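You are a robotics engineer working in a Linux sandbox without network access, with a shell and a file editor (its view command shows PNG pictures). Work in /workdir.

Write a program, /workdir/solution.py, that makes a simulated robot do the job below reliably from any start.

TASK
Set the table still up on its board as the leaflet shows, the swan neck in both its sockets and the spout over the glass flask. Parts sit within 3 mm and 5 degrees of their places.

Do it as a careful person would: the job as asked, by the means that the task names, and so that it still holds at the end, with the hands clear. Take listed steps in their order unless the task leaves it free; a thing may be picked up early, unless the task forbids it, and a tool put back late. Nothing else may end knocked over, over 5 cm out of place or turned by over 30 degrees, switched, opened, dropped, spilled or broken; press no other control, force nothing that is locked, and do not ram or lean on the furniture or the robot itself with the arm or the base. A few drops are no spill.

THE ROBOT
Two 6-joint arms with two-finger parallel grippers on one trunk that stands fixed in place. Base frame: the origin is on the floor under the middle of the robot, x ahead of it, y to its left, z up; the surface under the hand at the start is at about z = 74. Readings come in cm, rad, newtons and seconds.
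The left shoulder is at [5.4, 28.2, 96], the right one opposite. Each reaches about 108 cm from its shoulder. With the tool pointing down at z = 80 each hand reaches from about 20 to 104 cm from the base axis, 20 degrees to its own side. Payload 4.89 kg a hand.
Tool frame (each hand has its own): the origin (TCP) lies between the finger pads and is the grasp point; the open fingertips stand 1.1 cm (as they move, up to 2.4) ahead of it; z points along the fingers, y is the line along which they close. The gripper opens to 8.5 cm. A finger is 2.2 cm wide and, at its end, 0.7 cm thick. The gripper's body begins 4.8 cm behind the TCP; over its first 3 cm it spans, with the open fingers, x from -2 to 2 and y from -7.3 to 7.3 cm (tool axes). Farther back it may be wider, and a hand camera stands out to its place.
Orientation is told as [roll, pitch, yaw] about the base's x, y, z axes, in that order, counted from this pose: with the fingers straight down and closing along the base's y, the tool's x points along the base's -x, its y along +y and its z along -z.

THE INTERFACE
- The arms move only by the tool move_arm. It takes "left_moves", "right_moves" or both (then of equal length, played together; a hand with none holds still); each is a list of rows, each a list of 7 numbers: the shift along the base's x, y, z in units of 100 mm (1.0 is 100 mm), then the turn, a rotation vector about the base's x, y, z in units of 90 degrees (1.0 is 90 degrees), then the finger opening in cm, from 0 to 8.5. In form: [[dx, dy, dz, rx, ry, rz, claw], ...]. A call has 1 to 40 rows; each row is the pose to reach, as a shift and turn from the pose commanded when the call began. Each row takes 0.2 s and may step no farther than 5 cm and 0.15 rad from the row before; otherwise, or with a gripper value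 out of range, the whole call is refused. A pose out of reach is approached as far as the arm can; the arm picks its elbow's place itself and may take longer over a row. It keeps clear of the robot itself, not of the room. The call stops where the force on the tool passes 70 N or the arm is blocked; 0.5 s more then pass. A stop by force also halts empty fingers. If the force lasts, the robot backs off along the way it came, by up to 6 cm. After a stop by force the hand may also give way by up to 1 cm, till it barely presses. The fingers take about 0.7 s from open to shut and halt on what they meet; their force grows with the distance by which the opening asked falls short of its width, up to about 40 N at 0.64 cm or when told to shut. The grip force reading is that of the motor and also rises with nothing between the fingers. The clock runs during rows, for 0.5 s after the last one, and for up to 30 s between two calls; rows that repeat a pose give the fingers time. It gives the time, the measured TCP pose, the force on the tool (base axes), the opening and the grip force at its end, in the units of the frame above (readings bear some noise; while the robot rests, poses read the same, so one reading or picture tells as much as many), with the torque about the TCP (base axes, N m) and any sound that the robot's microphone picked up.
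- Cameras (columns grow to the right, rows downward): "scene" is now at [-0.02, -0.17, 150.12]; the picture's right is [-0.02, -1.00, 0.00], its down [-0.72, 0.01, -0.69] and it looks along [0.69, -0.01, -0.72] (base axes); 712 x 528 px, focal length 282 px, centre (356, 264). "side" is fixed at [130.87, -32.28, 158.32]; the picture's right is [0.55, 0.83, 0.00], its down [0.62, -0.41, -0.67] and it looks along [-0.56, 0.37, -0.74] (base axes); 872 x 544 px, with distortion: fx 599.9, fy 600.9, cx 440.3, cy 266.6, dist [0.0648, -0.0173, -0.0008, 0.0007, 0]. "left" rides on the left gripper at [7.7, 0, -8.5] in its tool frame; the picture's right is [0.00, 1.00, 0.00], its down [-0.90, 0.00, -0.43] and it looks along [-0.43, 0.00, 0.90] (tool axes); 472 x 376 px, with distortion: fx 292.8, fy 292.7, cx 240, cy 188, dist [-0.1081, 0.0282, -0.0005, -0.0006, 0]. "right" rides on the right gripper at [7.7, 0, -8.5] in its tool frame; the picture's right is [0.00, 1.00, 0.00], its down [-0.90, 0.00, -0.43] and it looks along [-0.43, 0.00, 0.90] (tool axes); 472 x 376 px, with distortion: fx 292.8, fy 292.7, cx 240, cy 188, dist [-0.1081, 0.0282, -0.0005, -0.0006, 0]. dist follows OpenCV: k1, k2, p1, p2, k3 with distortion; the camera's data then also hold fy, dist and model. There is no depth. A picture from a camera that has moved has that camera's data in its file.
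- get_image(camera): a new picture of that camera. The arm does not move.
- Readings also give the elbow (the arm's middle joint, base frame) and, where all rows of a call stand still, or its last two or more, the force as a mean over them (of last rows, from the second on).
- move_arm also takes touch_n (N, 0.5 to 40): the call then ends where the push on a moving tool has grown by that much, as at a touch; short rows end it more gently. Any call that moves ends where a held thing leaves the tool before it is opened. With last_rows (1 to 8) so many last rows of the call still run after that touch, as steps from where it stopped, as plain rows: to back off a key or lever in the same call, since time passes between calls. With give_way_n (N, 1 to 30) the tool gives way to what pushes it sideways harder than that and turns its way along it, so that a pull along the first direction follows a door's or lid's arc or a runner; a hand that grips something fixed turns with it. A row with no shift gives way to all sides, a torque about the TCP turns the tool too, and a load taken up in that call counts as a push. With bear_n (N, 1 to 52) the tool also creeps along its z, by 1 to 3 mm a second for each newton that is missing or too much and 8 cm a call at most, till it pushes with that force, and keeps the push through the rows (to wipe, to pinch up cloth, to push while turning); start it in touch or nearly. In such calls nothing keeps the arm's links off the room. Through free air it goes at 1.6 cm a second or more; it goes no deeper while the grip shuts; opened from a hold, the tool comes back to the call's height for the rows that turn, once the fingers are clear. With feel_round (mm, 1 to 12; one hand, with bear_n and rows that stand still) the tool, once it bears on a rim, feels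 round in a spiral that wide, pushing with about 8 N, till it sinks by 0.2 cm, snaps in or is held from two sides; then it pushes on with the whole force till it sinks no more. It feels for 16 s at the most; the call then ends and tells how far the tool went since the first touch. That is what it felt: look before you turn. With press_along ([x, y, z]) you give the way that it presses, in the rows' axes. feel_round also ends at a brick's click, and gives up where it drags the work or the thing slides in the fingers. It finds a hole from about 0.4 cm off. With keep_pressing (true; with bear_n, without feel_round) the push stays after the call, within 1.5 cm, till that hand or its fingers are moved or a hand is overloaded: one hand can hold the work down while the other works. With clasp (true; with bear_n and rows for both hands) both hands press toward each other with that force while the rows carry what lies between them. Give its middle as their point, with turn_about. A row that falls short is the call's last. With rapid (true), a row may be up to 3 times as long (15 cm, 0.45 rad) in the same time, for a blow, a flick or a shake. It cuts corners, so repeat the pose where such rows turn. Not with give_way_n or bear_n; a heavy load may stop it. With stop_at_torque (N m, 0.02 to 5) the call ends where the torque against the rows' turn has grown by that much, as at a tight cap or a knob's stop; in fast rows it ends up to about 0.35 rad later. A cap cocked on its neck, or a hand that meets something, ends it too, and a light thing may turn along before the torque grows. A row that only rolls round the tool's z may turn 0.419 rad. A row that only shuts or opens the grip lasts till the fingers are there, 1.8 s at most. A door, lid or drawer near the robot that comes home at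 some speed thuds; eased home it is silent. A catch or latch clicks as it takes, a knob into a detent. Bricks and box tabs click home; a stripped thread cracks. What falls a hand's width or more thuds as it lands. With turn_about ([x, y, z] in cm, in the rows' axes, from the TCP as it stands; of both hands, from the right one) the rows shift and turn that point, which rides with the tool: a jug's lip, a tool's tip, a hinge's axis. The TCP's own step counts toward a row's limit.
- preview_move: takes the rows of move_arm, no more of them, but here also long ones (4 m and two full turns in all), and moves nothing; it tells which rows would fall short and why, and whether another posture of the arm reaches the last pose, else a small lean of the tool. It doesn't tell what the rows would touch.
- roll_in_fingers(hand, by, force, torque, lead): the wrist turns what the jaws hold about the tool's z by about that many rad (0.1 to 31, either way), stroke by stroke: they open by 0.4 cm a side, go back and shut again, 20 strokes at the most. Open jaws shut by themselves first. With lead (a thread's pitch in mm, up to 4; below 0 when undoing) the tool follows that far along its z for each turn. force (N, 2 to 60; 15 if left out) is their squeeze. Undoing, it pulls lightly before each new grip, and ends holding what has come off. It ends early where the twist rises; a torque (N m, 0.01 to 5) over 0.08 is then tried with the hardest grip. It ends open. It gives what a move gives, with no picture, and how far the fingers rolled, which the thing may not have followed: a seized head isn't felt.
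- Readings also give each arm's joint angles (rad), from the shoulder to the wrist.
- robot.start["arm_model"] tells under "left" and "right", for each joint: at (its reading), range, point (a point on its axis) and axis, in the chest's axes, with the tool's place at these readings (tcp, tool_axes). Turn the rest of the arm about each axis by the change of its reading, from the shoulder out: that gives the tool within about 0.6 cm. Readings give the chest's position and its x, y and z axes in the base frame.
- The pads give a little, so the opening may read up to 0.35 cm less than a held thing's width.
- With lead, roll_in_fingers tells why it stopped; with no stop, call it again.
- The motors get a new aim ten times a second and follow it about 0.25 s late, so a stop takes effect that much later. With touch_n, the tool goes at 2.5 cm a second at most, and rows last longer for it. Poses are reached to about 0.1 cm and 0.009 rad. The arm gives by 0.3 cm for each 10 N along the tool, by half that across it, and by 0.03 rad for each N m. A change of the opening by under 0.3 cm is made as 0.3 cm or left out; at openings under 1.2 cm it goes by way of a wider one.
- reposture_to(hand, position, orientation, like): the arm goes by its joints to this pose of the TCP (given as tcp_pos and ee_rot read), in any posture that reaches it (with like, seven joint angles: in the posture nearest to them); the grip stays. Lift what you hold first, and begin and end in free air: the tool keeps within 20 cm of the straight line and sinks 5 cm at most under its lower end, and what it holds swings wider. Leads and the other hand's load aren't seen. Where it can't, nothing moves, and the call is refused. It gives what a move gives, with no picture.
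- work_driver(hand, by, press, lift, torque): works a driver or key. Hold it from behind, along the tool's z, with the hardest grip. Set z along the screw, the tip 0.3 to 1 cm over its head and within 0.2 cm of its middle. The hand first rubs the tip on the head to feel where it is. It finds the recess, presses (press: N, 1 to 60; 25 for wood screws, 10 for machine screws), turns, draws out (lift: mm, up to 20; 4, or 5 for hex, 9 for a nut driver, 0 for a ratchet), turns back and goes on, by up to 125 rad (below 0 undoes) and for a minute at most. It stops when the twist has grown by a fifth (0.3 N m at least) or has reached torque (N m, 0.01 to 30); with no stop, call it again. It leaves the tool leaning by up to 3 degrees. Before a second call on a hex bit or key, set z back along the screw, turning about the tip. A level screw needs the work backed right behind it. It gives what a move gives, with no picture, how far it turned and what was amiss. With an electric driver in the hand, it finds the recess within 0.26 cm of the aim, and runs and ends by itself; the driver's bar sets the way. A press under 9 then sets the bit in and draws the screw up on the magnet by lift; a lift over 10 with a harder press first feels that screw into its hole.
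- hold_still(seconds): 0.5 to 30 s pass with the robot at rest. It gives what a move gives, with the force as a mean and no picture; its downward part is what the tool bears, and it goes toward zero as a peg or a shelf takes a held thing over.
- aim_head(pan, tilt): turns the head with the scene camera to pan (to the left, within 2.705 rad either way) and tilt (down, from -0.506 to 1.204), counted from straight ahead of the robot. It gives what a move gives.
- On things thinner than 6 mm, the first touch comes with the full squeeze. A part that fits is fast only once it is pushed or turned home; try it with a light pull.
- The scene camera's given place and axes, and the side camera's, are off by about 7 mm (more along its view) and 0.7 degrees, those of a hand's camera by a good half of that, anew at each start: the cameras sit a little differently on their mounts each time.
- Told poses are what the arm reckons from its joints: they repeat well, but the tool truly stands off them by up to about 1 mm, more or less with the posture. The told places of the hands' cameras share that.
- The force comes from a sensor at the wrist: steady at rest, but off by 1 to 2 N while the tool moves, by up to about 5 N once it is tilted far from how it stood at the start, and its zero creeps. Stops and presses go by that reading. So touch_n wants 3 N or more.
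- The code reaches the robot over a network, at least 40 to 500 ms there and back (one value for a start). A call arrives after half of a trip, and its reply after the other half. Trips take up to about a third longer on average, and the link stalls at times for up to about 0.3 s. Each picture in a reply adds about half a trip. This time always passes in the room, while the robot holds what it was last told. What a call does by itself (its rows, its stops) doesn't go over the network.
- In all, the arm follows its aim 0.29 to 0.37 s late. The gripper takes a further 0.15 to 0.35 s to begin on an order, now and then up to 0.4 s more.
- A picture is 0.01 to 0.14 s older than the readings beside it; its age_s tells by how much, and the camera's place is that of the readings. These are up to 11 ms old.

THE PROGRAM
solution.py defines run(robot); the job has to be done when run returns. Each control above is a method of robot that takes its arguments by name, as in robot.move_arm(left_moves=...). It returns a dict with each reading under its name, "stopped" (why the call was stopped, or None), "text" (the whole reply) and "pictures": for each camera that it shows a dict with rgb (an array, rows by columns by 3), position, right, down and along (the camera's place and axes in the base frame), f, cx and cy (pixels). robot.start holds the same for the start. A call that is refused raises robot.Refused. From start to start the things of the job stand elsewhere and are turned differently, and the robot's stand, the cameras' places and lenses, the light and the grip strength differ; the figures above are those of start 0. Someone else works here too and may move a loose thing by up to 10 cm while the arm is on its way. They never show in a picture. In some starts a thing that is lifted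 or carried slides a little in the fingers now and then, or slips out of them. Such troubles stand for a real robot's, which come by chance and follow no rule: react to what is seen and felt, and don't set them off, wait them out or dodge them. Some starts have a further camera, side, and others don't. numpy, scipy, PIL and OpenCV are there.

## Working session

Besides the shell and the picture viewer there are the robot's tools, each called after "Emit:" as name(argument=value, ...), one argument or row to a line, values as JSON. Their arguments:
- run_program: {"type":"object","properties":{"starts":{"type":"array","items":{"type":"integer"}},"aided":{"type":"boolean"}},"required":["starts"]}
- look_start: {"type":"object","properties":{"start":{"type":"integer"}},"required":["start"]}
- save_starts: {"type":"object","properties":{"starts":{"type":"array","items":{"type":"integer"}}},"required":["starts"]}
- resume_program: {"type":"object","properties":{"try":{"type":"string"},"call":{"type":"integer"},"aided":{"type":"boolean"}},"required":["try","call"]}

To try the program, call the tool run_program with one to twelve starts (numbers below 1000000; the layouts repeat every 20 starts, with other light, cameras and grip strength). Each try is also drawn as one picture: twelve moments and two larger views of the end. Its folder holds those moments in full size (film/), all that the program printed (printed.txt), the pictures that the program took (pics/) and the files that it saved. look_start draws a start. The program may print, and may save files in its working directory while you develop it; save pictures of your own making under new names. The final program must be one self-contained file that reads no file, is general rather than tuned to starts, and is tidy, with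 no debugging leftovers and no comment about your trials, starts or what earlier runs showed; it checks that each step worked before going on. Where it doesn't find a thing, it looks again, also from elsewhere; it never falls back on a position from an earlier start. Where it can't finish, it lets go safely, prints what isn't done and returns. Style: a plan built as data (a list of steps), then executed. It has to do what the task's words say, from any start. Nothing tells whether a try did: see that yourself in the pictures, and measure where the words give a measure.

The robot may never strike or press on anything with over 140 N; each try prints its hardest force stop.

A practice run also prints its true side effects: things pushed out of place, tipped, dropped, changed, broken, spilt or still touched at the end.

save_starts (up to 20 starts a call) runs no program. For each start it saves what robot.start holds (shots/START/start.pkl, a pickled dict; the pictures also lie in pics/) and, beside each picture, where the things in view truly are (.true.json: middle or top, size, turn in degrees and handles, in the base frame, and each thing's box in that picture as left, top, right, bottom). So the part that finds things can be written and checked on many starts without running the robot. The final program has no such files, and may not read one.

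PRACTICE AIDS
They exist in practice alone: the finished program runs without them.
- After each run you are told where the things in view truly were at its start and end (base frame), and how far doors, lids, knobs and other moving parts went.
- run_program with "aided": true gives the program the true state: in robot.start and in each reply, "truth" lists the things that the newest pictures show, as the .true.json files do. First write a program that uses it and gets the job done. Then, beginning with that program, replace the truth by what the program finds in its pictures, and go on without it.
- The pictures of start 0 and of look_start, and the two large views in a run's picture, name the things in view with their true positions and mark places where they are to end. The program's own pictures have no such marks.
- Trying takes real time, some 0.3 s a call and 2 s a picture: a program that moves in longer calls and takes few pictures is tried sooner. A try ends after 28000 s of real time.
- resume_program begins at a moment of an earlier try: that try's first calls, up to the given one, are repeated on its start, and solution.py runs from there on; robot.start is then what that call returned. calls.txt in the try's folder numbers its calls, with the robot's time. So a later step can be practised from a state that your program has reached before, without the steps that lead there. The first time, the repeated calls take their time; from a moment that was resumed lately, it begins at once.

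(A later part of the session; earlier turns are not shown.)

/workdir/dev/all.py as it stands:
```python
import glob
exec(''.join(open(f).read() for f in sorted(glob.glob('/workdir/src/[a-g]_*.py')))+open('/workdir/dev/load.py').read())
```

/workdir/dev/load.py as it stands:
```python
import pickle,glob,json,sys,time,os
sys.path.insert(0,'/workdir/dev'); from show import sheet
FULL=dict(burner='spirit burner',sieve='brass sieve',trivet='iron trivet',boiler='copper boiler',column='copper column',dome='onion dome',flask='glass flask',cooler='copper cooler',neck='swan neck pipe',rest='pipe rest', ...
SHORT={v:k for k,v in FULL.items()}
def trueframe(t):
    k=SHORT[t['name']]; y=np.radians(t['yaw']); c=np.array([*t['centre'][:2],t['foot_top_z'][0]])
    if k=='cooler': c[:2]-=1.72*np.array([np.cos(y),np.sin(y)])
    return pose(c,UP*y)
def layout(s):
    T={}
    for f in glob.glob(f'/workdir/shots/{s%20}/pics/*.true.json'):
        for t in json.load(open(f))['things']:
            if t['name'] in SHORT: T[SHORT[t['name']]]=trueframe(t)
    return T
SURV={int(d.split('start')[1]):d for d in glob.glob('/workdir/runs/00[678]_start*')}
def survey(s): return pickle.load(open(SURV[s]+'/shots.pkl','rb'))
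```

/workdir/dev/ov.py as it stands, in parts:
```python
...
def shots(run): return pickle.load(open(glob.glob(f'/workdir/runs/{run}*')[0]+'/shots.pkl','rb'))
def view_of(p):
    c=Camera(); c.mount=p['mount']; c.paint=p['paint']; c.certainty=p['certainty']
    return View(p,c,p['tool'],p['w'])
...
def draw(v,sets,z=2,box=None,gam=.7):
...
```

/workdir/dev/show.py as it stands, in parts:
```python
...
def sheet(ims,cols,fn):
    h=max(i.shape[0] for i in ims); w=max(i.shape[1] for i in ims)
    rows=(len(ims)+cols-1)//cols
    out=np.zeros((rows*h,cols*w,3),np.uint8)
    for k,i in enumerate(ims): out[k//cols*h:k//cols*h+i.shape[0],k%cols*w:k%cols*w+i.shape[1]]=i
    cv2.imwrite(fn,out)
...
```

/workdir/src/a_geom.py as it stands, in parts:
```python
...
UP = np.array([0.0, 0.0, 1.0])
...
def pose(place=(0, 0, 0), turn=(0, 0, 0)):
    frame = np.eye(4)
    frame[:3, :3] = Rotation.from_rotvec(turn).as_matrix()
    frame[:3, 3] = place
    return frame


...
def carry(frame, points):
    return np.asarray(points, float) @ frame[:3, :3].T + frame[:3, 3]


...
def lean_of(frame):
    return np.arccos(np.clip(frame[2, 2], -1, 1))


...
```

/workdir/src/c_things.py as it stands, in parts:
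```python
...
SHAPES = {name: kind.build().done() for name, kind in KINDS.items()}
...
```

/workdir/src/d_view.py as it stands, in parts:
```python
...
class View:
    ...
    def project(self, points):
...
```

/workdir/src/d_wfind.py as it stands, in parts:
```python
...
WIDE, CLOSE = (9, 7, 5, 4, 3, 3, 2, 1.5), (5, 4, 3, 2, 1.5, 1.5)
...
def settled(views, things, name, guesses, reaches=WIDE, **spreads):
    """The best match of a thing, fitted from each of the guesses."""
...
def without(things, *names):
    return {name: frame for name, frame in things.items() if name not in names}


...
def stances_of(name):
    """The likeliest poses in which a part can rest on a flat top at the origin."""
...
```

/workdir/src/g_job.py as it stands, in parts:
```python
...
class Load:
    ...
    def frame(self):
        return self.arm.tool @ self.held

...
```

```bash
cd /workdir; cat src/c_things.py; cat dev/hooks.py; cat dev/topple.py dev/drop.py
```

```text
# ---------------------------------------------------------------- the things of the job

LEGS = [(4.5 * np.cos(a), 4.5 * np.sin(a), 0) for a in np.radians([90, 210, 330])]
NECK_ENDS = ((-6.5, 0, 4.7), (6.5, 0, 0))
NECK_RUN = ((-6.49, 0, 9.25), (6.49, 0, 5.13))
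NECK_LINE = spline(bent([NECK_ENDS[0], *NECK_RUN, NECK_ENDS[1]], 1.56), 2)[0][::5]
NECK_ON_REST, BOARD_TOP = 1.4, 1.56


def burner_shape():
    return Shape().faceted(METAL, (0, 0), (2.21, 0), (2.21, 1.87), (1.5, 2.46), (0.61, 2.55), (0.61, 2.98),
                           (0.37, 2.98), (0.37, 3.4), (0, 3.4))


def legs_shape():
    shape = Shape()
    for leg in LEGS:
        shape.faceted(IRON, (0, 0), (0.26, 0), (0.26, 3.48), at=leg)
    return shape


def trivet_shape():
    return legs_shape().faceted(IRON, (4.01, 3.48), (4.96, 3.48), (4.96, 4.41), (4.01, 4.29), (4.01, 3.48))


def boiler_shape():
    return Shape().lathe(
        METAL, [(0, 0), (3.3, 0)],
        [(3.3, 0), (4.33, 0.5), (4.72, 1.1), (5.01, 2), (4.95, 2.9), (4.65, 3.7), (4.11, 4.5), (2.91, 5.48)],
        [(2.91, 5.48), (2.91, 7)], [(2.91, 7), (2.63, 7)], [(2.63, 7), (2.63, 5.4)],
        [(2.63, 5.4), (2.16, 5.4), (2.26, 5), (4.5, 2.5), (3, 0.3), (0, 0.3)])


def sieve_shape():
    return Shape().lathe(METAL, [(0, 0), (2.4, 0), (2.5, 0.18), (2.4, 0.37), (0.23, 0.37)],
                         [(0.23, 0.37), (0.23, 1.8)], [(0.23, 1.8), (0.66, 2.19)], [(0.66, 2.19), (0.66, 3.29)],
                         [(0.66, 3.29), (0, 3.5)])


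def column_shape():
    return Shape().faceted(METAL, (2.2, 0), (2.43, 0), (2.43, 1.08), (2.9, 1.08), (2.9, 5), (2.58, 5),
                           (2.58, 1.35), (2.2, 1.35), (2.2, 0))


def dome_shape():
    shape = Shape().lathe(
        METAL, [(0, 0), (2.46, 0)], [(2.46, 0), (2.46, 1)],
        [(2.46, 1), (2.91, 1.2), (3.38, 1.8), (3.43, 2.4), (3.09, 3), (2.57, 3.6), (1.09, 4.26), (0, 4.26)])
    return shape.faceted(METAL, (1.14, 4.26), (1.09, 4.26), (1.11, 5.77), (0.77, 5.78), (0.61, 5.56), (0.61, 4.2))


def flask_shape():
    shape = Shape().faceted(GLASS, (0, 0), (1.95, 0), (1.99, 2.32), (1.18, 4.09))
    return shape.faceted(UNSEEN, (1.18, 4.09), (1.21, 4.09), (1.21, 4.69), (1.18, 4.69), (1.18, 4.1))


def spout_shape():
    return Shape().tube(METAL, 0.36, bent([(2.8, 0, 1.49), (5.94, 0, 1.27), (5.94, 0, 0.4)], 0.3))


def cooler_shape():
    shape = spout_shape().faceted(METAL, (0, 0), (2.87, 0), (2.87, 7.7), (2.53, 7.7), (2.53, 0.3), (0, 0.3))
    return shape.faceted(METAL, (1.05, 6.5), (1.05, 8.94), (0.77, 8.94), (0.61, 8.71), (0.61, 6.5))


def neck_shape():
    high, low = (np.add(end, 1.5 * UP) for end in NECK_ENDS)
    shape = Shape().tube(METAL, 0.49, bent([high, *NECK_RUN, low], 1.56))
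    for end in NECK_ENDS:
        shape.faceted(METAL, (0, 0), (0.45, 0), (0.45, 1.2), (0.9, 1.2), (0.9, 1.44), (0.49, 1.75), (0, 1.75), at=end)
    return shape


def rest_shape():
    shape = Shape().block(WOOD, (-8.7, -2.8, 0), (8.7, 2.8, 1.03))
    for x, top in ((-6.5, 7.2), (6.5, 2.46)):
        shape.faceted(WOOD, (0, 1.03), (1.36, 1.03), (1.36, top), (0, top), at=(x, 0, 0))
    return shape


def board_shape():
    shape = Shape().block(WOOD, (-14.5, -6.5, 0), (14.5, 6.5, 1.56))
    shape.hoop(METAL, 2.41, 0.18, (-8, 0, 1.82)).hoop(METAL, 2.23, 0.18, (11, 0, 1.82))
    for leg in LEGS:
        shape.lathe(METAL, [(0.34, 1.56), (0.8, 1.56)], [(0.8, 1.56), (0.8, 2.35)],
                    [(0.8, 2.35), (0.54, 2.35), (0.34, 2.15), (0.34, 1.57)], at=np.add(leg, (-8, 0, 0)))
    shape.faceted(WOOD, (0, 1.56), (2.61, 1.56), (2.61, 2.25), (1.44, 3.04), (1.44, 6.3), (3.28, 7.1), (3.28, 7.75),
                  (0, 7.75), at=(5, 0, 0))
    shape.faceted(METAL, (3.28, 7.75), (3.28, 8.18), (2.95, 8.18), (2.95, 7.75), (2.92, 7.75), at=(5, 0, 0))
    for side in (-1, 1):
        tine = [(8.7, side * 0.68, 7.3), (8.7, side * 0.68, 9.45), (8.7, side * 1.03, 10.2)]
        shape.tube(METAL, 0.13, bent(tine, 0.2), (1, 0, 0))
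    return shape


def leaflet_shape():
    """The sheet leans back from its foot line, with bare table before it and its stand behind it."""
    foot, slope = np.array([0, -9.65, 0]), np.array([0, 0.454, 0.891])
    across, up = np.linspace(-21, 21, 43)[:, None, None] * [1, 0, 0], np.linspace(0, 29.7, 31)[:, None]
    shape = Shape()
    shape.patch(foot + across + up * slope, np.cross([1, 0, 0], slope), PAPER)
    for side in (-1, 1):
        shape.crease(foot + [21 * side, 0, 0] + up * slope, slope, (side, 0, 0), PAPER)
        shape.crease(foot + across[:, 0] + up[-1] * slope * (side > 0), (1, 0, 0), side * slope, PAPER)
    shape.patch(foot + across - up[1:11] * [0, 0.4, 0], UP, TABLE)
    for share in np.linspace(0.1, 0.8, 8):
        shape.patch(foot + 0.75 * across + up * slope * (1 - share) + [0, 19.3 * share, 0], UP, UNSEEN)
    return shape


# A grip closes along the y axis of its frame, on that frame's origin, with the fingertips `depth` beyond it.
Grip = namedtuple("Grip", "frame width depth cost")
# `fold` is how often a thing looks the same in a full turn (0: it is round). `lying` are its grips once it has toppled.
Kind = namedtuple("Kind", "build fold grips lying", defaults=((), ()))


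def trivet_grips():
    return [Grip(spun(azimuth) @ pose((0, 4.5, 3.95)) @ spun(flip), 1.0, 1.7, 0)
            for azimuth in np.radians(range(0, 120, 15)) for flip in (0, np.pi)]


def flask_grips():
    return [Grip(pose((x, 0, 1.45)), 3.9, 0.9, abs(x)) for x in (0, -0.4, 0.4)] + [Grip(pose(UP * 4.4), 2.4, 0.5, 3)]


def cooler_grips(height, depth):
    """Those that let the hand's camera see the spout come first."""
    return [Grip(spun(azimuth) @ pose(UP * height), 5.7, depth, np.interp(np.cos(azimuth), (-0.1, 0.6), (0, 2)))
            for azimuth in np.radians(range(0, 360, 15))]


def neck_grips():
    high, low = np.array(NECK_RUN)
    return [Grip(pose(high + share * (low - high)) @ spun(flip), 1.0, 1.5, 4 * abs(share - 0.47))
            for share in (0.47, 0.35, 0.6) for flip in (0, np.pi)]


def fallen_neck_grips():
    """By a leg it can be set upright; by its run it can only be laid elsewhere."""
    (high, low), quarters = np.array(NECK_RUN), (np.pi / 2, -np.pi / 2)
    slope = (0, np.arctan2((high - low)[2], (low - high)[0]), 0)
    legs = [Grip(pose(np.add(end, UP * 2.8)) @ spun(turn), 1.0, depth, 0.6 - depth)
            for end in NECK_ENDS for turn in quarters for depth in (0.5, 0.1, -0.2)]
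    return legs + [Grip(pose(high + share * (low - high), slope) @ pose(turn=(side, 0, 0)) @ spun(flip), 1.0, 0.25, 1)
                   for share in (0.3, 0.5, 0.7) for side in quarters for flip in (0, np.pi)]


def centred(height, width, depth):
    return [Grip(pose(UP * height), width, depth, 0)]


KINDS = {
    "board": Kind(board_shape, 1),
    "leaflet": Kind(leaflet_shape, 1),
    "rest": Kind(rest_shape, 1),
    "spout": Kind(spout_shape, 1),
    "legs": Kind(legs_shape, 3),
    "burner": Kind(burner_shape, 0, centred(1.45, 4.4, 0.85), centred(1.3, 4.4, 0.8)),
    "trivet": Kind(trivet_shape, 3, trivet_grips(), trivet_grips()),
    "boiler": Kind(boiler_shape, 0, centred(6.5, 5.8, 0.8), centred(6.4, 5.8, 0.8)),
    "sieve": Kind(sieve_shape, 0, centred(2.75, 1.3, 1.3), centred(2.75, 1.3, 0.6)),
    "column": Kind(column_shape, 0, centred(3.6, 5.8, 1.5), centred(2.9, 5.8, 1.2)),
    "dome": Kind(dome_shape, 0, centred(5.3, 2.2, 0.85), centred(2.3, 6.85, 1.0)),
    "flask": Kind(flask_shape, 0, flask_grips(), centred(1.5, 3.9, 0.8)),
    "cooler": Kind(cooler_shape, 1, cooler_grips(5.8, 1.6), cooler_grips(4.6, 1.0)),
    "neck": Kind(neck_shape, 1, neck_grips(), fallen_neck_grips()),
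}
SHAPES = {name: kind.build().done() for name, kind in KINDS.items()}
# The small pieces that alone tell how an otherwise round part is turned.
MARKS = {"cooler": "spout", "trivet": "legs"}


# ---- dev hooks
import pickle as _pk, sys as _sys, time as _time, traceback as _tb
_FULL=dict(burner='spirit burner',sieve='brass sieve',trivet='iron trivet',boiler='copper boiler',column='copper column',dome='onion dome',flask='glass flask',cooler='copper cooler',neck='swan neck pipe',rest='pipe rest',board='still board',leaflet='leaflet')
_LOG=[];_T={};_J=[];_OUT=open('log.txt','w')
def _p(*a): print(*a,file=_OUT,flush=True)
def _r(a,n=2): return np.round(a,n).tolist()
def _stack(): return '/'.join(f.name for f in _tb.extract_stack() if f.name in Job.__dict__ and f.name not in('look','do','work','advance'))
def tool_of(o,h): return pose(o[h+'_tcp_pos'],Rotation.from_euler('xyz',o[h+'_ee_rot']).as_rotvec())@DOWNWARD
def _true(o,tool):
    t=[t for t in o.get('truth') or [] if len(_J)>1 and t['name']==_FULL.get(_J[1])]
    if not t: return ''
    t=t[0]; return 'TRUE %s y%d t%d z%s'%(t['centre'],t['yaw'],t['tilt'],t['foot_top_z'][0])+(' inhand %s'%_r(carry(inverse(tool),t['centre']),1) if tool is not None and _J[0].load is not None else '')
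def _err(k,f):
    t=_T.get(_FULL[k])
    if not t: return ''
    y=np.radians(t['yaw']); c=np.array([*t['centre'][:2],t['foot_top_z'][0]])
    if k=='cooler': c[:2]-=1.72*np.array([np.cos(y),np.sin(y)])
    fold=KINDS[k].fold
    return '%s err %s %s'%(k,_r(f[:3,3]-c),'%.1f'%np.degrees(wrapped(yaw_of(f)-y,2*np.pi/fold)) if fold else '')
class _Robot:
    def __init__(s,r): s.r=r; s.start=r.start; s.Refused=r.Refused; s.n=0; s.t=0
    def __getattr__(s,k):
        def f(**kw):
            o=getattr(s.r,k)(**kw); s.n+=1; j=_J[0]; s.t=o.get('time',s.t)
            if k=='get_image':
                h=kw['camera']; p=dict(o['pictures'][h]); a=[a for a in j.arms if a.hand==h]
                for t in o.get('truth') or []: _T[t['name']]=t
                p.update(tag=_stack(),cam=h,truth=o.get('truth'),tool=a[0].tool if a else None,w=a[0].opening if a else 8.5,call=s.n,part=_J[1] if len(_J)>1 else None,
                  things=dict(j.things),held=j.load.held if j.load else None,mount=j.cameras[h].mount,paint=j.cameras[h].paint,certainty=j.cameras[h].certainty,table=j.table); _LOG.append(p)
                _p(s.n,'  look',len(_LOG)-1,p['tag'],_true(o,a[0].tool if a else None))
            else:
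                h=[q[:-6] for q in kw if q.endswith('_moves')]; h=h[0] if h else s.__dict__.get('h','left'); s.h=h
                _p(s.n,' ',k[:4],h[0],len(kw.get(h+'_moves',[])),_stack(),'t',o['time'],o[h+'_tcp_pos'],'F',o[h+'_wrist_force'],'M',o[h+'_torque'],'w',o[h+'_grip_width'],o[h+'_grip_force'],(o['stopped'] or '').replace('the force on the tool changed by as much as was asked; the commanded pose now lies on the row','touch')[:160],_true(o,tool_of(o,h)) if j.load is not None else '',*[f'{q}={o[q]}' for q in o if 'sound' in q or 'hear' in q])
                for t in o.get('truth') or []: _T[t['name']]=t
                for l in o['text'].split('\n'):
                    if any(w in l for w in('sound','thud','heard','click','microphone')) and 'truth' not in l: _p('     TEXT',l[:300])
            return o
        return f
def _wrap(name,after):
    old=getattr(Job,name)
    def new(self,*a,**k):
        if name=='do': _J[1:]=[a[0].part]; _p('==',a[0].part)
        try: o=old(self,*a,**k)
        except Exception as e:
            if not hasattr(e,'told'): e.told=1; _p('   TROUBLE',e if isinstance(e,Trouble) else _tb.format_exc())
            raise
        after(self,o,*a); return o
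    setattr(Job,name,new)
_init=Job.__init__
def _i(self,r): _J[:]=[self]; _init(self,r)
Job.__init__=_i
_SUM=[]
def _lower(j,o,tool): a=j.load.arm; h=(a.tool-tool)[2,3]; _p('   lower high %.2f'%h,'xy',_r((a.tool-tool)[:2,3]),'turn',_r(turn_between(tool,a.tool),3)); _SUM.append('%s%.2f'%(j.load.name[:3],h))
_wrap('lower',_lower)
_wrap('do',lambda *a:None); _wrap('work',lambda *a:None); _wrap('unload',lambda *a:None)
_wrap('review',lambda j,o:_p('   NOTE review',[(k[:3],)+tuple(_r(np.array(match([View(p,j.cameras[p['cam']],p['tool'],p['w']) for p in _LOG[-3:]],j.things,k)[1::4]))) for k in PARTS]))
_wrap('approach',lambda j,o,step:_p('   move',o[0].arm.hand,'cost %.1f'%o[0].cost,'tilt %.0f'%np.degrees(np.arcsin(-o[0].take[2,0])),'w',o[0].width,o[1]))
_wrap('refind',lambda j,o,name,view,*a:_p('   refind 0',_err(name,j.things[name]),_r(match([view],j.things,name)[1:])))
_wrap('line_up',lambda j,o,step:_p('   line_up',_err(step.part,j.load.frame),*[_err(k,j.things[k]) for k in step.on]))
_wrap('watch',lambda j,o:j.load.name=='neck' and _p('   NOTE watch',len(o),_r(carry(j.load.frame,SHAPES['neck'].middle)-_T[_FULL['neck']]['centre']),'y%.1f'%np.degrees(wrapped(yaw_of(j.load.frame)-np.radians(_T[_FULL['neck']]['yaw']))),'t%.1f'%np.degrees(lean_of(j.load.frame)),_T[_FULL['neck']]['tilt']))
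_wrap('search',lambda j,o,name:(_p('   NOTE search',_err(name,j.things[name]),'lean %.0f'%np.degrees(lean_of(j.things[name])),name in j.done),_EV.append('search '+name[:3]+('=done' if name in j.done else ''))))
_EV=[]
_fs=Load.follow
def _fs2(self,view):
    h=self.held; o=_fs(self,view)
    if h is not self.held: _p('   NOTE slid',_r((self.held-h)[:3,3]),_r(np.degrees(turn_between(h,self.held)),1)); _EV.append('slid '+self.name[:3])
    return o
Load.follow=_fs2
def _final(r):
    for t in r.r.get_image(camera='scene').get('truth') or []: _T[t['name']]=t
    if 'still board' not in _T: return
    b=_T['still board']; B=pose([*b['centre'][:2],74],UP*np.radians(b['yaw'])); out=[]
    for st in PLAN:
        t=_T.get(_FULL[st.part]); y=np.radians(t['yaw']); c=np.array([*t['centre'][:2],t['foot_top_z'][0]])
        if st.part=='cooler': c[:2]-=1.72*np.array([np.cos(y),np.sin(y)])
        d=carry(inverse(B),c)-st.seat; fold=KINDS[st.part].fold
        a=np.degrees(wrapped(y-yaw_of(B),2*np.pi/fold)) if fold else 0
        out.append('%s %.2f'%(st.part[:3],np.linalg.norm(d))+(' y%.0f'%a if abs(a)>1.5 else '')+(' t%d'%t['tilt'] if t['tilt'] else '')); _p('FINAL',st.part,_r(d),a,t['tilt'])
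    print('final',', '.join(out))
_run=run
def run(robot):
    r=_Robot(robot)
    try: _run(r)
    except Trouble: pass
    finally:
        _pk.dump(_LOG,open('shots.pkl','wb')); _p(' '.join(_SUM)); print('highs',*[q for q in _SUM if abs(float(q[3:]))>.2],'|',', '.join(_EV)); _final(r)

import random as _rnd
_DROPS=None; _fo=Arm.follow
_SETS=[['burner','dome','cooler'],['flask','dome','column'],['cooler','boiler','dome'],['column','dome','sieve']]
def _follow(self,way,claw=None,**o):
    global _DROPS
    j=_J[0]
    if _DROPS is None: _DROPS=list(_SETS[_PICK(j)])
    if j.load and j.load.arm is self and j.load.name in _DROPS and _stack().endswith('hover/travel') and len(way)>8:
        name=j.load.name; _DROPS.remove(name); sp=free_spots(j.table,j.things,name)[0]; opts=[]
        for yaw in np.radians(range(0,360,45)):
            for sg in (1,-1):
                f=spun(yaw)@pose(turn=(.6*sg,0,0) if name=='neck' else (0,0,0))
                t=(f@inverse(j.load.held)) if name=='neck' else tool_pose((0,0,0),yaw,-.85*sg)
                P=skin_of({name:t@j.load.held}); t=pose(sp[:3,3]-[*P.mean(0)[:2],P[:,2].min()-1.5])@t
                opts.append((float(strains(self,t[None])+Space(j.things,j.table).risks(self,t[None,None],[round(min(8.5,self.opening+3),1)])[0])+_rnd.random(),t))
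        c,t=min(opts,key=lambda q:q[0]); j.travel(self,t); g=self.gripped; self.gripped=None; _fo(self,[self.aim]*3,self.opening+3); self.reading=self.robot.hold_still(seconds=2)
        self.rise_to(95); self.gripped=g; self.reading=self.robot.hold_still(seconds=2)
        self.robot.get_image(camera='scene'); t=_T[_FULL[name]]
        print('DROP',name,'-> tilt',t['tilt'],'call',self.robot.n)
        self.reading['stopped']='left the tool'
        raise Trouble('dropped')
    return _fo(self,way,claw,**o)
Arm.follow=_follow
def _PICK(j): return int(abs(j.robot.start['left_tcp_pos'][0])*100)%len(_SETS)

import random as _rnd
_DROPS=['sieve','column','dome','flask','cooler','neck']; _fo=Arm.follow; _RANGE=(.05,.5)
def _follow(self,way,claw=None,**o):
    j=_J[0]
    if j.load and j.load.arm is self and j.load.name in _DROPS and _stack().endswith('hover/travel') and len(way)>8:
        name=j.load.name; _DROPS.remove(name); k=min(int(len(way)*_rnd.uniform(*_RANGE)),len(way)-1,34); w=way[:k+5]+[way[-1]]*max(0,k+5-len(way))
        rows=[[*((t[:3,3]-self.aim[:3,3])/10).tolist(),*(turn_between(self.aim,t)/(np.pi/2)).tolist(),0. if i<k else float(min(self.opening+2.5,8.5))] for i,t in enumerate(w)]
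        self.reading=self.robot.move_arm(**{self.hand+'_moves':rows}); self.aim=w[-1]; self.claw=rows[-1][-1]; self.reading=self.robot.hold_still(seconds=2)
        self.robot.get_image(camera='scene'); t=_T[_FULL[name]]
        print('DROP',name,'%d/%d h%.0f'%(k,len(way),(way[min(k+1,len(way)-1)]@j.load.held)[2,3]-74),'-> tilt',t['tilt'],'z',t['foot_top_z'][0],'board',_r(carry(inverse(j.things['board']),t['centre'])[:2],0),'call',self.robot.n)
        self.reading['stopped']='left the tool'
        raise Trouble('dropped')
    return _fo(self,way,claw,**o)
Arm.follow=_follow
```

```bash
cd /workdir; cat /tmp/rep.py; cat /tmp/t22* | head -60; grep -nE "NOTE|TROUBLE|==|move " runs/028_start14/log.txt | head -90; ls runs/028_start14
```

```text
import sys; A=sys.argv; __name__='x'
exec(open('/workdir/dev/ov.py').read())
_p=shots('026_start40')[30]; _v=view_of(_p); HE=inverse(_p['tool'])@_v.told
def load_run(run):
    d=f'/workdir/runs/{run}/pics/'; cams={k:Camera() for k in('left','right','scene')}; V={}
    for f in sorted(glob.glob(d+'*.png')):
        n,c=os.path.basename(f)[:-4].split('_'); n=int(n)
        if n==0: continue
        p=json.load(open(f[:-4]+'.json')); p['rgb']=cv2.imread(f)[...,::-1].copy()
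        v=View(p,cams[c]); v.hand=c
        if c!='scene': v.tool=v.told@inverse(HE)
        V[n]=v
    return V,cams
import sys; A=sys.argv; __name__='x'
exec(open('/tmp/t17.py').read())
print([round(np.degrees(lean_of(s)),1) for s in stances_of('neck')])
_b=bedded; R=[]
def bedded(v,t,n,f): R[:]=[f]; return _b(v,t,n,f)
for run,i,P,t in cases():
    V=[view_of(p) for p in P]; T=without(P[0]['things'],'neck'); c=np.array(t['centre'])
    ch=Chart(V,c[:2]-27,c[:2]+33,on_wood=True)
    f=identify_fallen(ch,T,'neck').get('neck')
    d=lambda f:'%s t%.0f e%.2f'%(np.round(carry(f,SHAPES['neck'].middle)-c,2),np.degrees(lean_of(f)),match(V,{**T,'neck':f},'neck').edges)
    print(run,i,'t%d'%t['tilt'],t['centre'][2],'|',(d(R[0])+' | '+(d(f) if f is not R[0] else 'same')) if f is not None else 'NONE',flush=True)
1:1   move l 1 survey/sweep/park t 1.6 [58.1, 19.59, 107.96] F [-0.7, 0.2, -0.2] M [-0.04, -0.12, 0.01] w 8.53 0.2  
2:2   move l 14 survey/sweep/park t 5.2 [37.95, 62.03, 112.01] F [-0.2, -0.1, -0.5] M [0.01, -0.05, 0.01] w 8.53 0.0  
3:3   move r 6 survey/sweep/park t 7.2 [65.64, -36.5, 107.99] F [0.1, -0.1, -0.5] M [0.01, 0.0, -0.01] w 8.53 0.0  
4:4   move r 12 survey/sweep/park t 10.4 [38.0, -61.96, 112.02] F [0.3, -0.1, -0.5] M [0.03, 0.04, 0.0] w 8.53 0.0  
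6:6   move l 9 survey/sweep t 13.3 [51.51, 41.97, 108.0] F [-0.6, 0.2, -0.4] M [-0.04, -0.1, 0.02] w 8.53 0.1  
8:8   move l 10 survey/sweep t 16.3 [51.45, 14.0, 108.0] F [-0.8, 0.3, 0.1] M [-0.06, -0.11, 0.0] w 8.53 0.1  
10:10   move l 9 survey/sweep t 19.1 [75.52, 12.0, 107.96] F [-0.6, 0.2, 0.0] M [-0.05, -0.1, 0.02] w 8.53 0.0  
12:12   move l 16 survey/sweep t 23.2 [63.54, 7.97, 108.02] F [-0.1, 0.3, 0.0] M [-0.06, -0.02, 0.01] w 8.53 0.0  
14:14   move l 13 survey/sweep t 26.8 [71.51, 26.0, 108.0] F [0.2, 0.2, 0.3] M [-0.05, 0.02, 0.02] w 8.53 0.0  
16:16   move l 25 survey/sweep t 32.8 [75.5, 42.03, 108.01] F [-0.5, -0.2, 0.1] M [0.03, -0.08, 0.02] w 8.53 0.0  
18:18   move l 16 survey/sweep t 37.0 [63.49, 47.97, 107.96] F [0.5, -0.4, 0.2] M [0.06, 0.05, 0.03] w 8.53 0.0  
20:20   move l 16 survey/sweep/park t 41.2 [38.03, 61.99, 112.03] F [-0.3, 0.3, -0.4] M [-0.04, -0.04, 0.02] w 8.53 0.1  
21:21   move r 9 survey/sweep t 43.7 [51.49, -41.94, 107.98] F [-0.2, -0.2, -0.3] M [0.02, -0.04, 0.0] w 8.53 0.2  
23:23   move r 10 survey/sweep t 46.8 [51.45, -14.0, 107.98] F [-0.1, -0.1, -0.2] M [0.02, -0.03, 0.01] w 8.53 0.0  
25:25   move r 9 survey/sweep t 49.5 [75.5, -12.02, 108.04] F [-1.1, -0.4, -0.2] M [0.05, -0.17, 0.0] w 8.53 0.1  
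27:27   move r 16 survey/sweep t 53.7 [63.54, -8.0, 108.01] F [0.1, 0.4, -0.2] M [-0.04, 0.02, 0.0] w 8.53 0.0  
29:29   move r 13 survey/sweep t 57.3 [71.55, -26.02, 108.04] F [-0.4, 0.4, -0.2] M [-0.07, -0.05, 0.01] w 8.53 0.0  
31:31   move r 25 survey/sweep t 63.3 [75.49, -42.03, 107.96] F [0.0, 0.6, 0.0] M [-0.09, 0.01, 0.0] w 8.53 0.1  
33:33   move r 16 survey/sweep t 67.5 [63.51, -48.01, 108.06] F [0.2, 0.7, -0.5] M [-0.1, 0.03, 0.0] w 8.53 0.1  
35:35   move r 16 survey/sweep/park t 71.6 [38.04, -61.99, 112.02] F [0.4, 0.1, 0.4] M [-0.01, 0.05, 0.0] w 8.53 0.0  
36:== burner
37:36   move l 18 approach/travel t 106.0 [50.72, 31.48, 92.79] F [-0.5, 0.1, 0.0] M [-0.02, -0.07, 0.01] w 8.53 0.0  
40:38   move l 11 approach/travel t 109.4 [50.69, 31.44, 82.3] F [-0.2, -0.3, 0.0] M [0.05, -0.03, 0.02] w 8.53 0.0  
43:   move left cost 2.4 tilt -0 w 4.4 True
44:40   move l 1 take t 111.4 [50.69, 31.44, 82.31] F [-0.1, -0.3, -0.2] M [0.04, -0.01, 0.01] w 6.64 0.0  
45:41   move l 15 take t 115.2 [50.66, 31.44, 76.79] F [-0.4, 0.2, -0.1] M [-0.03, -0.06, 0.03] w 6.64 0.1  
48:43   move l 1 take t 117.8 [50.66, 31.44, 76.8] F [-0.2, 0.0, 0.1] M [0.01, -0.02, 0.03] w 4.35 28.2  
51:46   move l 7 take t 121.4 [50.66, 31.42, 78.82] F [-0.2, 0.6, -0.9] M [-0.09, -0.03, 0.0] w 4.35 28.3  TRUE [50.7, 31.4, 77.7] y82 t0 z76.0 inhand [-0.0, -0.0, 1.1]
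52:47   move l 24 seat/hover/travel t 127.1 [67.49, 6.9, 80.65] F [0.1, 0.5, -0.1] M [-0.08, 0.01, 0.02] w 4.35 27.8  TRUE [67.5, 6.9, 79.5] y76 t0 z77.8 inhand [-0.0, -0.0, 1.2]
55:49   move l 1 seat/hover/past_helper t 128.6 [67.49, 6.9, 80.63] F [0.1, 0.0, -0.1] M [0.01, 0.02, 0.02] w 4.35 28.2  TRUE [67.5, 6.9, 79.5] y76 t0 z77.8 inhand [-0.0, 0.0, 1.1]
56:50   move l 24 seat/lower/past_helper t 133.4 [67.57, 6.89, 78.62] F [-0.3, 0.5, 0.6] M [-0.08, -0.09, 0.03] w 4.35 28.4 stopped in row 21 (left hand): touch's line, as far along as the tool got TRUE [67.6, 6.9, 77.5] y76 t0 z75.8 inhand [-0.0, 0.0, 1.1]
60:53   move l 1 seat/let_go t 136.4 [67.57, 6.89, 78.62] F [-0.5, 0.1, 0.3] M [-0.02, -0.08, 0.02] w 5.43 0.0  
62:55   move l 8 seat/let_go t 139.9 [67.51, 6.87, 84.18] F [-0.8, 0.0, -0.4] M [0.0, -0.14, 0.0] w 5.43 0.0  
64:== trivet
65:57   move l 18 approach/travel t 154.3 [65.33, 32.24, 93.78] F [-0.8, -0.5, 0.0] M [0.06, -0.13, 0.02] w 5.43 0.0  
68:59   move l 11 approach/travel t 157.8 [65.31, 32.25, 83.27] F [-0.2, 0.0, 0.4] M [-0.01, -0.03, 0.01] w 5.43 0.1  
71:   move left cost 0.9 tilt -0 w 1.0 True
72:61   move l 1 take t 159.9 [65.3, 32.24, 83.29] F [-0.5, -0.1, 0.5] M [0.0, -0.08, 0.0] w 3.24 0.1  
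73:62   move l 13 take t 163.3 [65.3, 32.22, 78.6] F [-0.2, 0.4, 0.0] M [-0.06, -0.05, 0.02] w 3.24 0.1  
76:64   move l 1 take t 165.2 [65.3, 32.21, 78.62] F [0.0, 0.1, 0.3] M [-0.04, -0.05, 0.03] w 1.11 29.3  
79:67   move l 7 take t 169.0 [65.25, 32.23, 80.58] F [-0.1, -0.5, -2.4] M [0.15, -0.02, 0.0] w 1.11 29.1  TRUE [64.7, 27.8, 78.1] y172 t0 z75.9 inhand [-0.0, -4.5, 2.5]
80:68   move l 22 seat/hover/travel t 174.3 [70.18, 10.41, 82.54] F [-0.2, -0.5, -1.7] M [0.14, -0.11, 0.02] w 1.11 28.6  TRUE [67.6, 6.8, 80.1] y143 t0 z77.9 inhand [-0.0, -4.4, 2.4]
83:70   move l 1 seat/hover/past_helper t 176.3 [70.17, 10.42, 82.54] F [-0.4, -0.6, -1.5] M [0.16, -0.13, 0.03] w 1.11 29.3  TRUE [67.6, 6.8, 80.1] y143 t0 z77.9 inhand [-0.0, -4.4, 2.4]
84:71   move l 24 seat/lower/past_helper t 181.1 [70.17, 10.45, 80.43] F [-0.7, 0.1, -0.7] M [0.03, -0.12, 0.02] w 1.11 29.3 stopped in row 21 (left hand): touch's line, as far along as the tool got TRUE [67.6, 6.8, 78.0] y143 t0 z75.8 inhand [-0.1, -4.5, 2.4]
88:74   move l 1 seat/let_go t 184.6 [70.19, 10.45, 80.46] F [-0.4, -0.1, 0.7] M [0.03, -0.07, 0.01] w 2.24 0.1  
90:76   move l 8 seat/let_go t 188.1 [70.15, 10.44, 85.21] F [-0.4, -0.3, -0.4] M [0.03, -0.04, 0.0] w 2.24 0.0  
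92:== boiler
93:78   move l 18 approach/travel t 193.8 [57.54, 44.43, 96.43] F [-0.3, 0.2, 0.1] M [-0.03, -0.04, 0.02] w 2.24 0.0  
96:80   move l 11 approach/travel t 197.2 [57.68, 44.42, 85.88] F [0.4, 0.2, -0.2] M [-0.03, 0.04, 0.04] w 2.24 0.1  
99:   move left cost 0.1 tilt -0 w 5.8 True
100:82   move l 1 take t 199.5 [57.68, 44.42, 85.89] F [-0.2, 0.3, -0.7] M [-0.06, -0.03, 0.04] w 7.99 0.0  
101:83   move l 12 take t 202.7 [57.65, 44.45, 81.68] F [-0.3, -0.7, 0.6] M [0.1, -0.07, 0.02] w 7.99 0.1  
104:85   move l 1 take t 205.5 [57.66, 44.44, 81.68] F [-0.3, -0.3, 0.6] M [0.04, -0.05, 0.01] w 5.75 28.4  
107:88   move l 7 take t 209.2 [57.65, 44.42, 83.61] F [-0.6, 0.1, -2.5] M [-0.02, -0.09, 0.0] w 5.75 28.7  TRUE [57.7, 44.4, 79.4] y55 t0 z75.9 inhand [-0.0, -0.0, 4.2]
108:89   move l 24 seat/hover/travel t 215.0 [67.5, 6.93, 89.86] F [-0.2, 0.4, -2.1] M [-0.06, -0.03, 0.0] w 5.75 28.7  TRUE [67.5, 6.9, 85.7] y19 t0 z82.2 inhand [-0.0, -0.0, 4.2]
111:91   move l 1 seat/hover/past_helper t 216.9 [67.5, 6.94, 89.87] F [0.1, 0.2, -1.9] M [-0.02, 0.01, 0.01] w 5.75 29.1  TRUE [67.5, 6.9, 85.7] y19 t0 z82.2 inhand [-0.0, -0.0, 4.2]
112:92   move l 28 seat/lower/past_helper t 222.6 [67.54, 6.92, 87.38] F [0.0, 0.1, -2.3] M [-0.05, 0.0, 0.02] w 5.75 28.5 stopped in row 25 (left hand): touch's line, as far along as the tool got TRUE [67.5, 6.9, 83.2] y19 t0 z79.7 inhand [0.0, -0.0, 4.2]
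116:95   move l 1 seat/let_go t 225.9 [67.55, 6.91, 87.4] F [-0.2, 0.0, 0.2] M [-0.01, -0.05, 0.03] w 6.83 0.0  
118:97   move l 7 seat/let_go t 229.2 [67.54, 6.93, 91.76] F [-0.3, 0.0, -0.6] M [-0.01, -0.06, 0.01] w 6.83 0.0  
120:== sieve
121:99   move l 12 approach/travel/park t 239.5 [67.5, 6.94, 108.0] F [-0.8, 0.3, -0.6] M [-0.05, -0.12, -0.01] w 6.83 0.1  
122:100   move l 17 approach/travel/park t 243.6 [38.01, 61.93, 112.01] F [0.2, -0.5, 0.0] M [0.06, 0.0, 0.02] w 8.53 0.0  
123:101   move r 28 approach/travel t 250.1 [53.81, 0.23, 92.84] F [0.2, -0.3, -0.6] M [0.04, 0.01, 0.0] w 8.53 0.0  
126:103   move r 11 approach/travel t 253.4 [53.81, 0.22, 82.36] F [-0.3, 0.1, -0.3] M [-0.01, -0.04, 0.02] w 8.53 0.0  
129:   move right cost 1.5 tilt -0 w 1.3 True
130:105   move r 1 take t 255.4 [53.71, 0.24, 82.41] F [0.2, 0.1, -0.3] M [0.0, 0.03, 0.02] w 3.51 0.1  
131:106   move r 13 take t 258.8 [53.76, 0.17, 77.84] F [0.4, -0.5, 0.2] M [0.07, 0.05, 0.02] w 3.51 0.1  
134:108   move r 1 take t 260.8 [53.77, 0.18, 77.85] F [0.4, -0.3, 0.3] M [0.05, -0.01, 0.02] w 1.24 28.6  
137:111   move r 7 take t 264.3 [53.76, 0.19, 79.8] F [0.5, -0.1, -1.3] M [0.02, 0.07, 0.0] w 1.24 28.9  TRUE [53.8, 0.1, 77.7] y-73 t0 z76.0 inhand [0.0, -0.1, 2.1]
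138:112   move r 25 seat/hover/travel t 270.3 [67.5, 6.86, 92.19] F [0.1, 0.2, -0.1] M [-0.02, 0.01, 0.02] w 1.24 28.6  TRUE [67.6, 6.8, 90.1] y-95 t0 z88.3 inhand [-0.1, -0.1, 2.1]
141:114   move r 1 seat/hover/past_helper t 271.9 [67.48, 6.97, 92.21] F [0.4, 0.0, -0.3] M [0.0, 0.06, 0.02] w 1.24 28.9  TRUE [67.6, 6.9, 90.1] y-95 t0 z88.3 inhand [-0.1, -0.1, 2.1]
142:115   move r 34 seat/lower/past_helper t 278.9 [67.57, 6.92, 88.92] F [-0.1, -0.1, 1.1] M [-0.02, 0.01, 0.01] w 1.24 29.3 stopped in row 32 (right hand): touch's line, as far along as the tool got TRUE [67.6, 6.8, 86.8] y-95 t0 z85.1 inhand [-0.0, -0.1, 2.1]
146:118   move r 1 seat/let_go t 281.9 [67.56, 6.92, 88.92] F [-0.3, -0.1, 0.6] M [0.02, -0.06, 0.03] w 2.32 0.1  
148:120   move r 7 seat/let_go t 285.2 [67.5, 6.93, 93.67] F [-0.5, 0.1, 0.0] M [-0.01, -0.07, 0.0] w 2.32 0.0  
150:== column
151:122   move r 11 approach/travel/park t 289.7 [67.47, 6.89, 108.02] F [0.2, 0.5, -0.3] M [-0.07, 0.02, -0.02] w 2.32 0.0  
152:123   move r 20 approach/travel/park t 294.5 [37.98, -62.0, 111.98] F [-0.2, 0.5, 0.6] M [-0.06, -0.03, 0.01] w 8.53 0.1  
153:124   move l 21 approach/travel t 299.5 [76.3, 41.07, 94.39] F [-0.4, 0.3, -0.2] M [-0.05, -0.05, 0.02] w 8.53 0.1  
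156:126   move l 11 approach/travel t 302.9 [76.33, 41.08, 83.86] F [-0.7, -0.1, 0.0] M [0.01, -0.11, 0.02] w 8.53 0.1  
159:   move left cost 0.5 tilt -0 w 5.8 True
160:128   move l 1 take t 305.0 [76.33, 41.08, 83.87] F [-0.5, -0.2, 0.4] M [0.02, -0.07, 0.03] w 8.05 0.1  
161:129   move l 15 take t 308.8 [76.31, 41.06, 78.03] F [-0.2, 0.1, -0.4] M [-0.01, -0.05, 0.03] w 8.05 0.2  
164:131   move l 1 take t 311.5 [76.31, 41.06, 78.04] F [0.1, -0.4, 0.3] M [0.05, 0.0, 0.03] w 5.72 28.6  
167:134   move l 7 take t 315.1 [76.29, 41.1, 80.02] F [-0.4, 0.5, -1.6] M [-0.06, -0.06, 0.0] w 5.72 28.3  TRUE [76.3, 41.1, 78.5] y-107 t0 z76.0 inhand [-0.0, 0.0, 1.5]
168:135   move l 33 seat/hover/travel/travel t 323.2 [51.31, 9.14, 79.97] F [2.0, -0.9, -1.5] M [0.09, 0.25, 0.06] w 5.72 28.3  TRUE [50.5, 9.9, 78.9] y-157 t49 z74.3 inhand [-0.1, -0.0, 1.5]
169:136   move l 3 seat/hover/travel t 325.2 [51.31, 9.14, 79.97] F [2.0, -0.8, -0.6] M [0.1, 0.26, 0.08] w 8.53 0.0  TRUE [51.6, 6.4, 76.9] y-139 t90 z73.6 inhand [-3.7, -1.7, 0.4]
171:138   move l 11 seat/hover/travel t 330.8 [51.31, 9.12, 95.04] F [1.4, -1.1, -1.4] M [0.18, 0.25, -0.03] w 8.53 0.0  TRUE [51.6, 6.4, 76.9] y-139 t90 z73.6 inhand [-15.0, -1.7, 10.4]
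174:   TROUBLE dropped
175:141   move l 1 unload/let_go t 335.0 [51.31, 9.12, 95.03] F [1.6, -1.0, -1.6] M [0.19, 0.28, -0.01] w 6.83 0.0  
177:143   move l 10 unload/let_go t 338.9 [51.26, 9.13, 102.87] F [1.8, -1.2, -1.5] M [0.22, 0.3, 0.02] w 6.83 0.2  
calls.txt
film
film.png
log.txt
pics
printed.txt
shots.pkl
solution.py
```

```bash
cd /workdir; cat /tmp/t17.py | head -30; cat dev/ov.py; grep -E "NOTE|TROUBLE|^==|look .* search" runs/028_start14/log.txt | cut -c1-150 | sed -n 5,40p
```

```text
exec(open('dev/ov.py').read())
def cases():
    for run in sorted(glob.glob('runs/02[0-9]_*')):
        try: S=pickle.load(open(run+'/shots.pkl','rb'))
        except Exception: continue
        seen=set()
        for i,p in enumerate(S[:-2]):
            if p['part']=='neck' and all(q['tag']=='search/look_round' for q in S[i:i+3]) and S[i-1]['tag']!='search/look_round':
                t=[t for q in S[i:i+3] for t in q['truth'] or [] if t['name']=='swan neck pipe']
                if t and t[0]['tilt']>3 and tuple(t[0]['centre']) not in seen:
                    seen.add(tuple(t[0]['centre'])); yield run[5:],i,S[i:i+3],t[0]
if __name__=='__main__':
  for run,i,P,t in cases():
    if sys.argv[1:] and not any(a in run for a in sys.argv[1:]): continue
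    V=[view_of(p) for p in P]; T=without(P[0]['things'],'neck'); c=np.array(t['centre']); t0=time.time()
    ch=Chart(V,c[:2]-27,c[:2]+33,on_wood=True)
    G=neck_guesses(ch,T); t1=time.time()
    f=identify_fallen(ch,T,'neck').get('neck')
    d=lambda f:'%.2f t%.0f'%(np.linalg.norm(carry(f,SHAPES['neck'].middle)-c),np.degrees(lean_of(f)))
    print(run,i,'t%d'%t['tilt'],'| guess',d(G[0][0]),'|',d(f)+' e%.2f'%match(V,{**T,'neck':f},'neck').edges if f is not None else 'NONE','%.1f %.1fs'%(t1-t0,time.time()-t1),flush=True)
# overlay helper: python dev/ov.py RUN idx [idx..]  (draws true poses in green, believed in red)
exec(open('/workdir/dev/all.py').read())
def shots(run): return pickle.load(open(glob.glob(f'/workdir/runs/{run}*')[0]+'/shots.pkl','rb'))
def view_of(p):
    c=Camera(); c.mount=p['mount']; c.paint=p['paint']; c.certainty=p['certainty']
    return View(p,c,p['tool'],p['w'])
def truth_of(p): return {SHORT[t['name']]:trueframe(t) for t in p['truth'] or [] if t['name'] in SHORT}
def believed(p):
    T=dict(p['things'])
    if p['held'] is not None: T[p['part']]=p['tool']@p['held']
    return T
def draw(v,sets,z=2,box=None,gam=.7):
    im=(255*(v.rgb[...,::-1]/255.)**gam).astype(np.uint8); im=cv2.resize(im,None,fx=z,fy=z,interpolation=cv2.INTER_CUBIC)
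    for T,col in sets:
        for k in T:
            e=v.edges(k,T,1.5)
            if e is None: continue
            for q in v.project(e[0]): cv2.circle(im,tuple(np.round(((q+.5)*z-.5)*8).astype(int)),6,col,-1,cv2.LINE_AA,3)
    if box is not None: im=im[int(box[1]*z):int(box[3]*z),int(box[0]*z):int(box[2]*z)]
    return im[::-1,::-1] if v.tool is not None else im
if __name__=='__main__' and len(sys.argv)>2 and sys.argv[0].endswith('ov.py'):
    S=shots(sys.argv[1]); ims=[]
    for i in sys.argv[2:]:
        p=S[int(i.rstrip('tn'))]; v=view_of(p)
        ims.append(draw(v,[] if i.endswith('n') else [(truth_of(p),(0,255,0))] if i.endswith('t') else [(believed(p),(0,0,255))],1.7))
    sheet(ims,2,'/workdir/dev/a.png')
== column
   TROUBLE dropped
147   look 48 search/look_round TRUE [51.6, 6.4, 76.9] y-139 t90 z73.6
151   look 49 search/look_round TRUE [51.6, 6.4, 76.9] y-139 t90 z73.6
155   look 50 search/look_round TRUE [51.6, 6.4, 76.9] y-139 t90 z73.6
   NOTE search column err [1.75, -1.96, 3.3]  lean 90 False
== column
177   look 54 search/look_round 
181   look 55 search/look_round 
185   look 56 search/look_round 
188   look 57 search/sweep 
190   look 58 search/sweep 
192   look 59 search/sweep 
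194   look 60 search/sweep 
196   look 61 search/sweep 
198   look 62 search/sweep 
200   look 63 search/sweep 
202   look 64 search/sweep 
205   look 65 search/sweep 
207   look 66 search/sweep 
209   look 67 search/sweep 
211   look 68 search/sweep 
213   look 69 search/sweep 
215   look 70 search/sweep 
217   look 71 search/sweep 
   NOTE search column err [-2.64, 1.21, 2.9]  lean 90 False
== column
   TROUBLE the fingers missed the column
232   look 74 search/look_round TRUE [50.7, -1.8, 76.5] y63 t180 z74.0
236   look 75 search/look_round TRUE [50.7, -1.8, 76.5] y63 t180 z74.0
240   look 76 search/look_round TRUE [50.7, -1.8, 76.5] y63 t180 z74.0
243   look 77 search/sweep TRUE [50.7, -1.8, 76.5] y63 t180 z74.0
245   look 78 search/sweep TRUE [50.7, -1.8, 76.5] y63 t180 z74.0
247   look 79 search/sweep TRUE [50.7, -1.8, 76.5] y63 t180 z74.0
249   look 80 search/sweep TRUE [50.7, -1.8, 76.5] y63 t180 z74.0
251   look 81 search/sweep TRUE [50.7, -1.8, 76.5] y63 t180 z74.0
```

```bash
cd /workdir; cat dev/all.py | head -20; cat > /tmp/t26.py <<'E'
import sys; A=sys.argv; __name__='x'
exec(open('/workdir/dev/ov.py').read())
S=shots('028_start14'); P=S[48:51]; V=[view_of(p) for p in P]; T=without(P[0]['things'],'column')
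f=S[51]['things']['column']
m=carry(f,SHAPES['column'].middle)
g=pose(m,UP*np.pi)@pose(-m)@f
for q in (f,g):
    r=settled(V,T,'column',[q],(13,11,*WIDE),height=.5,lean=.15); print(np.round(r[1:],2),r.evidence,np.round(r.frame[:3,2],2),np.round(carry(r.frame,SHAPES['column'].middle),2))
ims=[]
for v in V:
    c=v.project(m[None])[0]; box=np.clip([c[0]-70,c[1]-70,c[0]+70,c[1]+70],0,None)
    ims+= [cv2.resize(draw(v,s,3,box),(400,400)) for s in ([],[({'column':f},(0,0,255))],[({'column':r.frame},(0,255,0))])]
sheet(ims,3,'/workdir/dev/a.png')
print([(round(np.degrees(lean_of(s))),) for s in stances_of('column')])
E
python /tmp/t26.py
```

```text
import glob
exec(''.join(open(f).read() for f in sorted(glob.glob('/workdir/src/[a-g]_*.py')))+open('/workdir/dev/load.py').read())
[5.20e-01 4.70e-01 7.40e-01 9.00e-01 5.51e+02] 64.6583158536035 [-0.67  0.74 -0.05] [51.56  6.29 77.12]
[  0.71   0.71   0.83   0.98 630.  ] 195.86676470570734 [ 0.65 -0.76  0.01] [51.61  6.4  76.82]
[(0,), (90,)]
```

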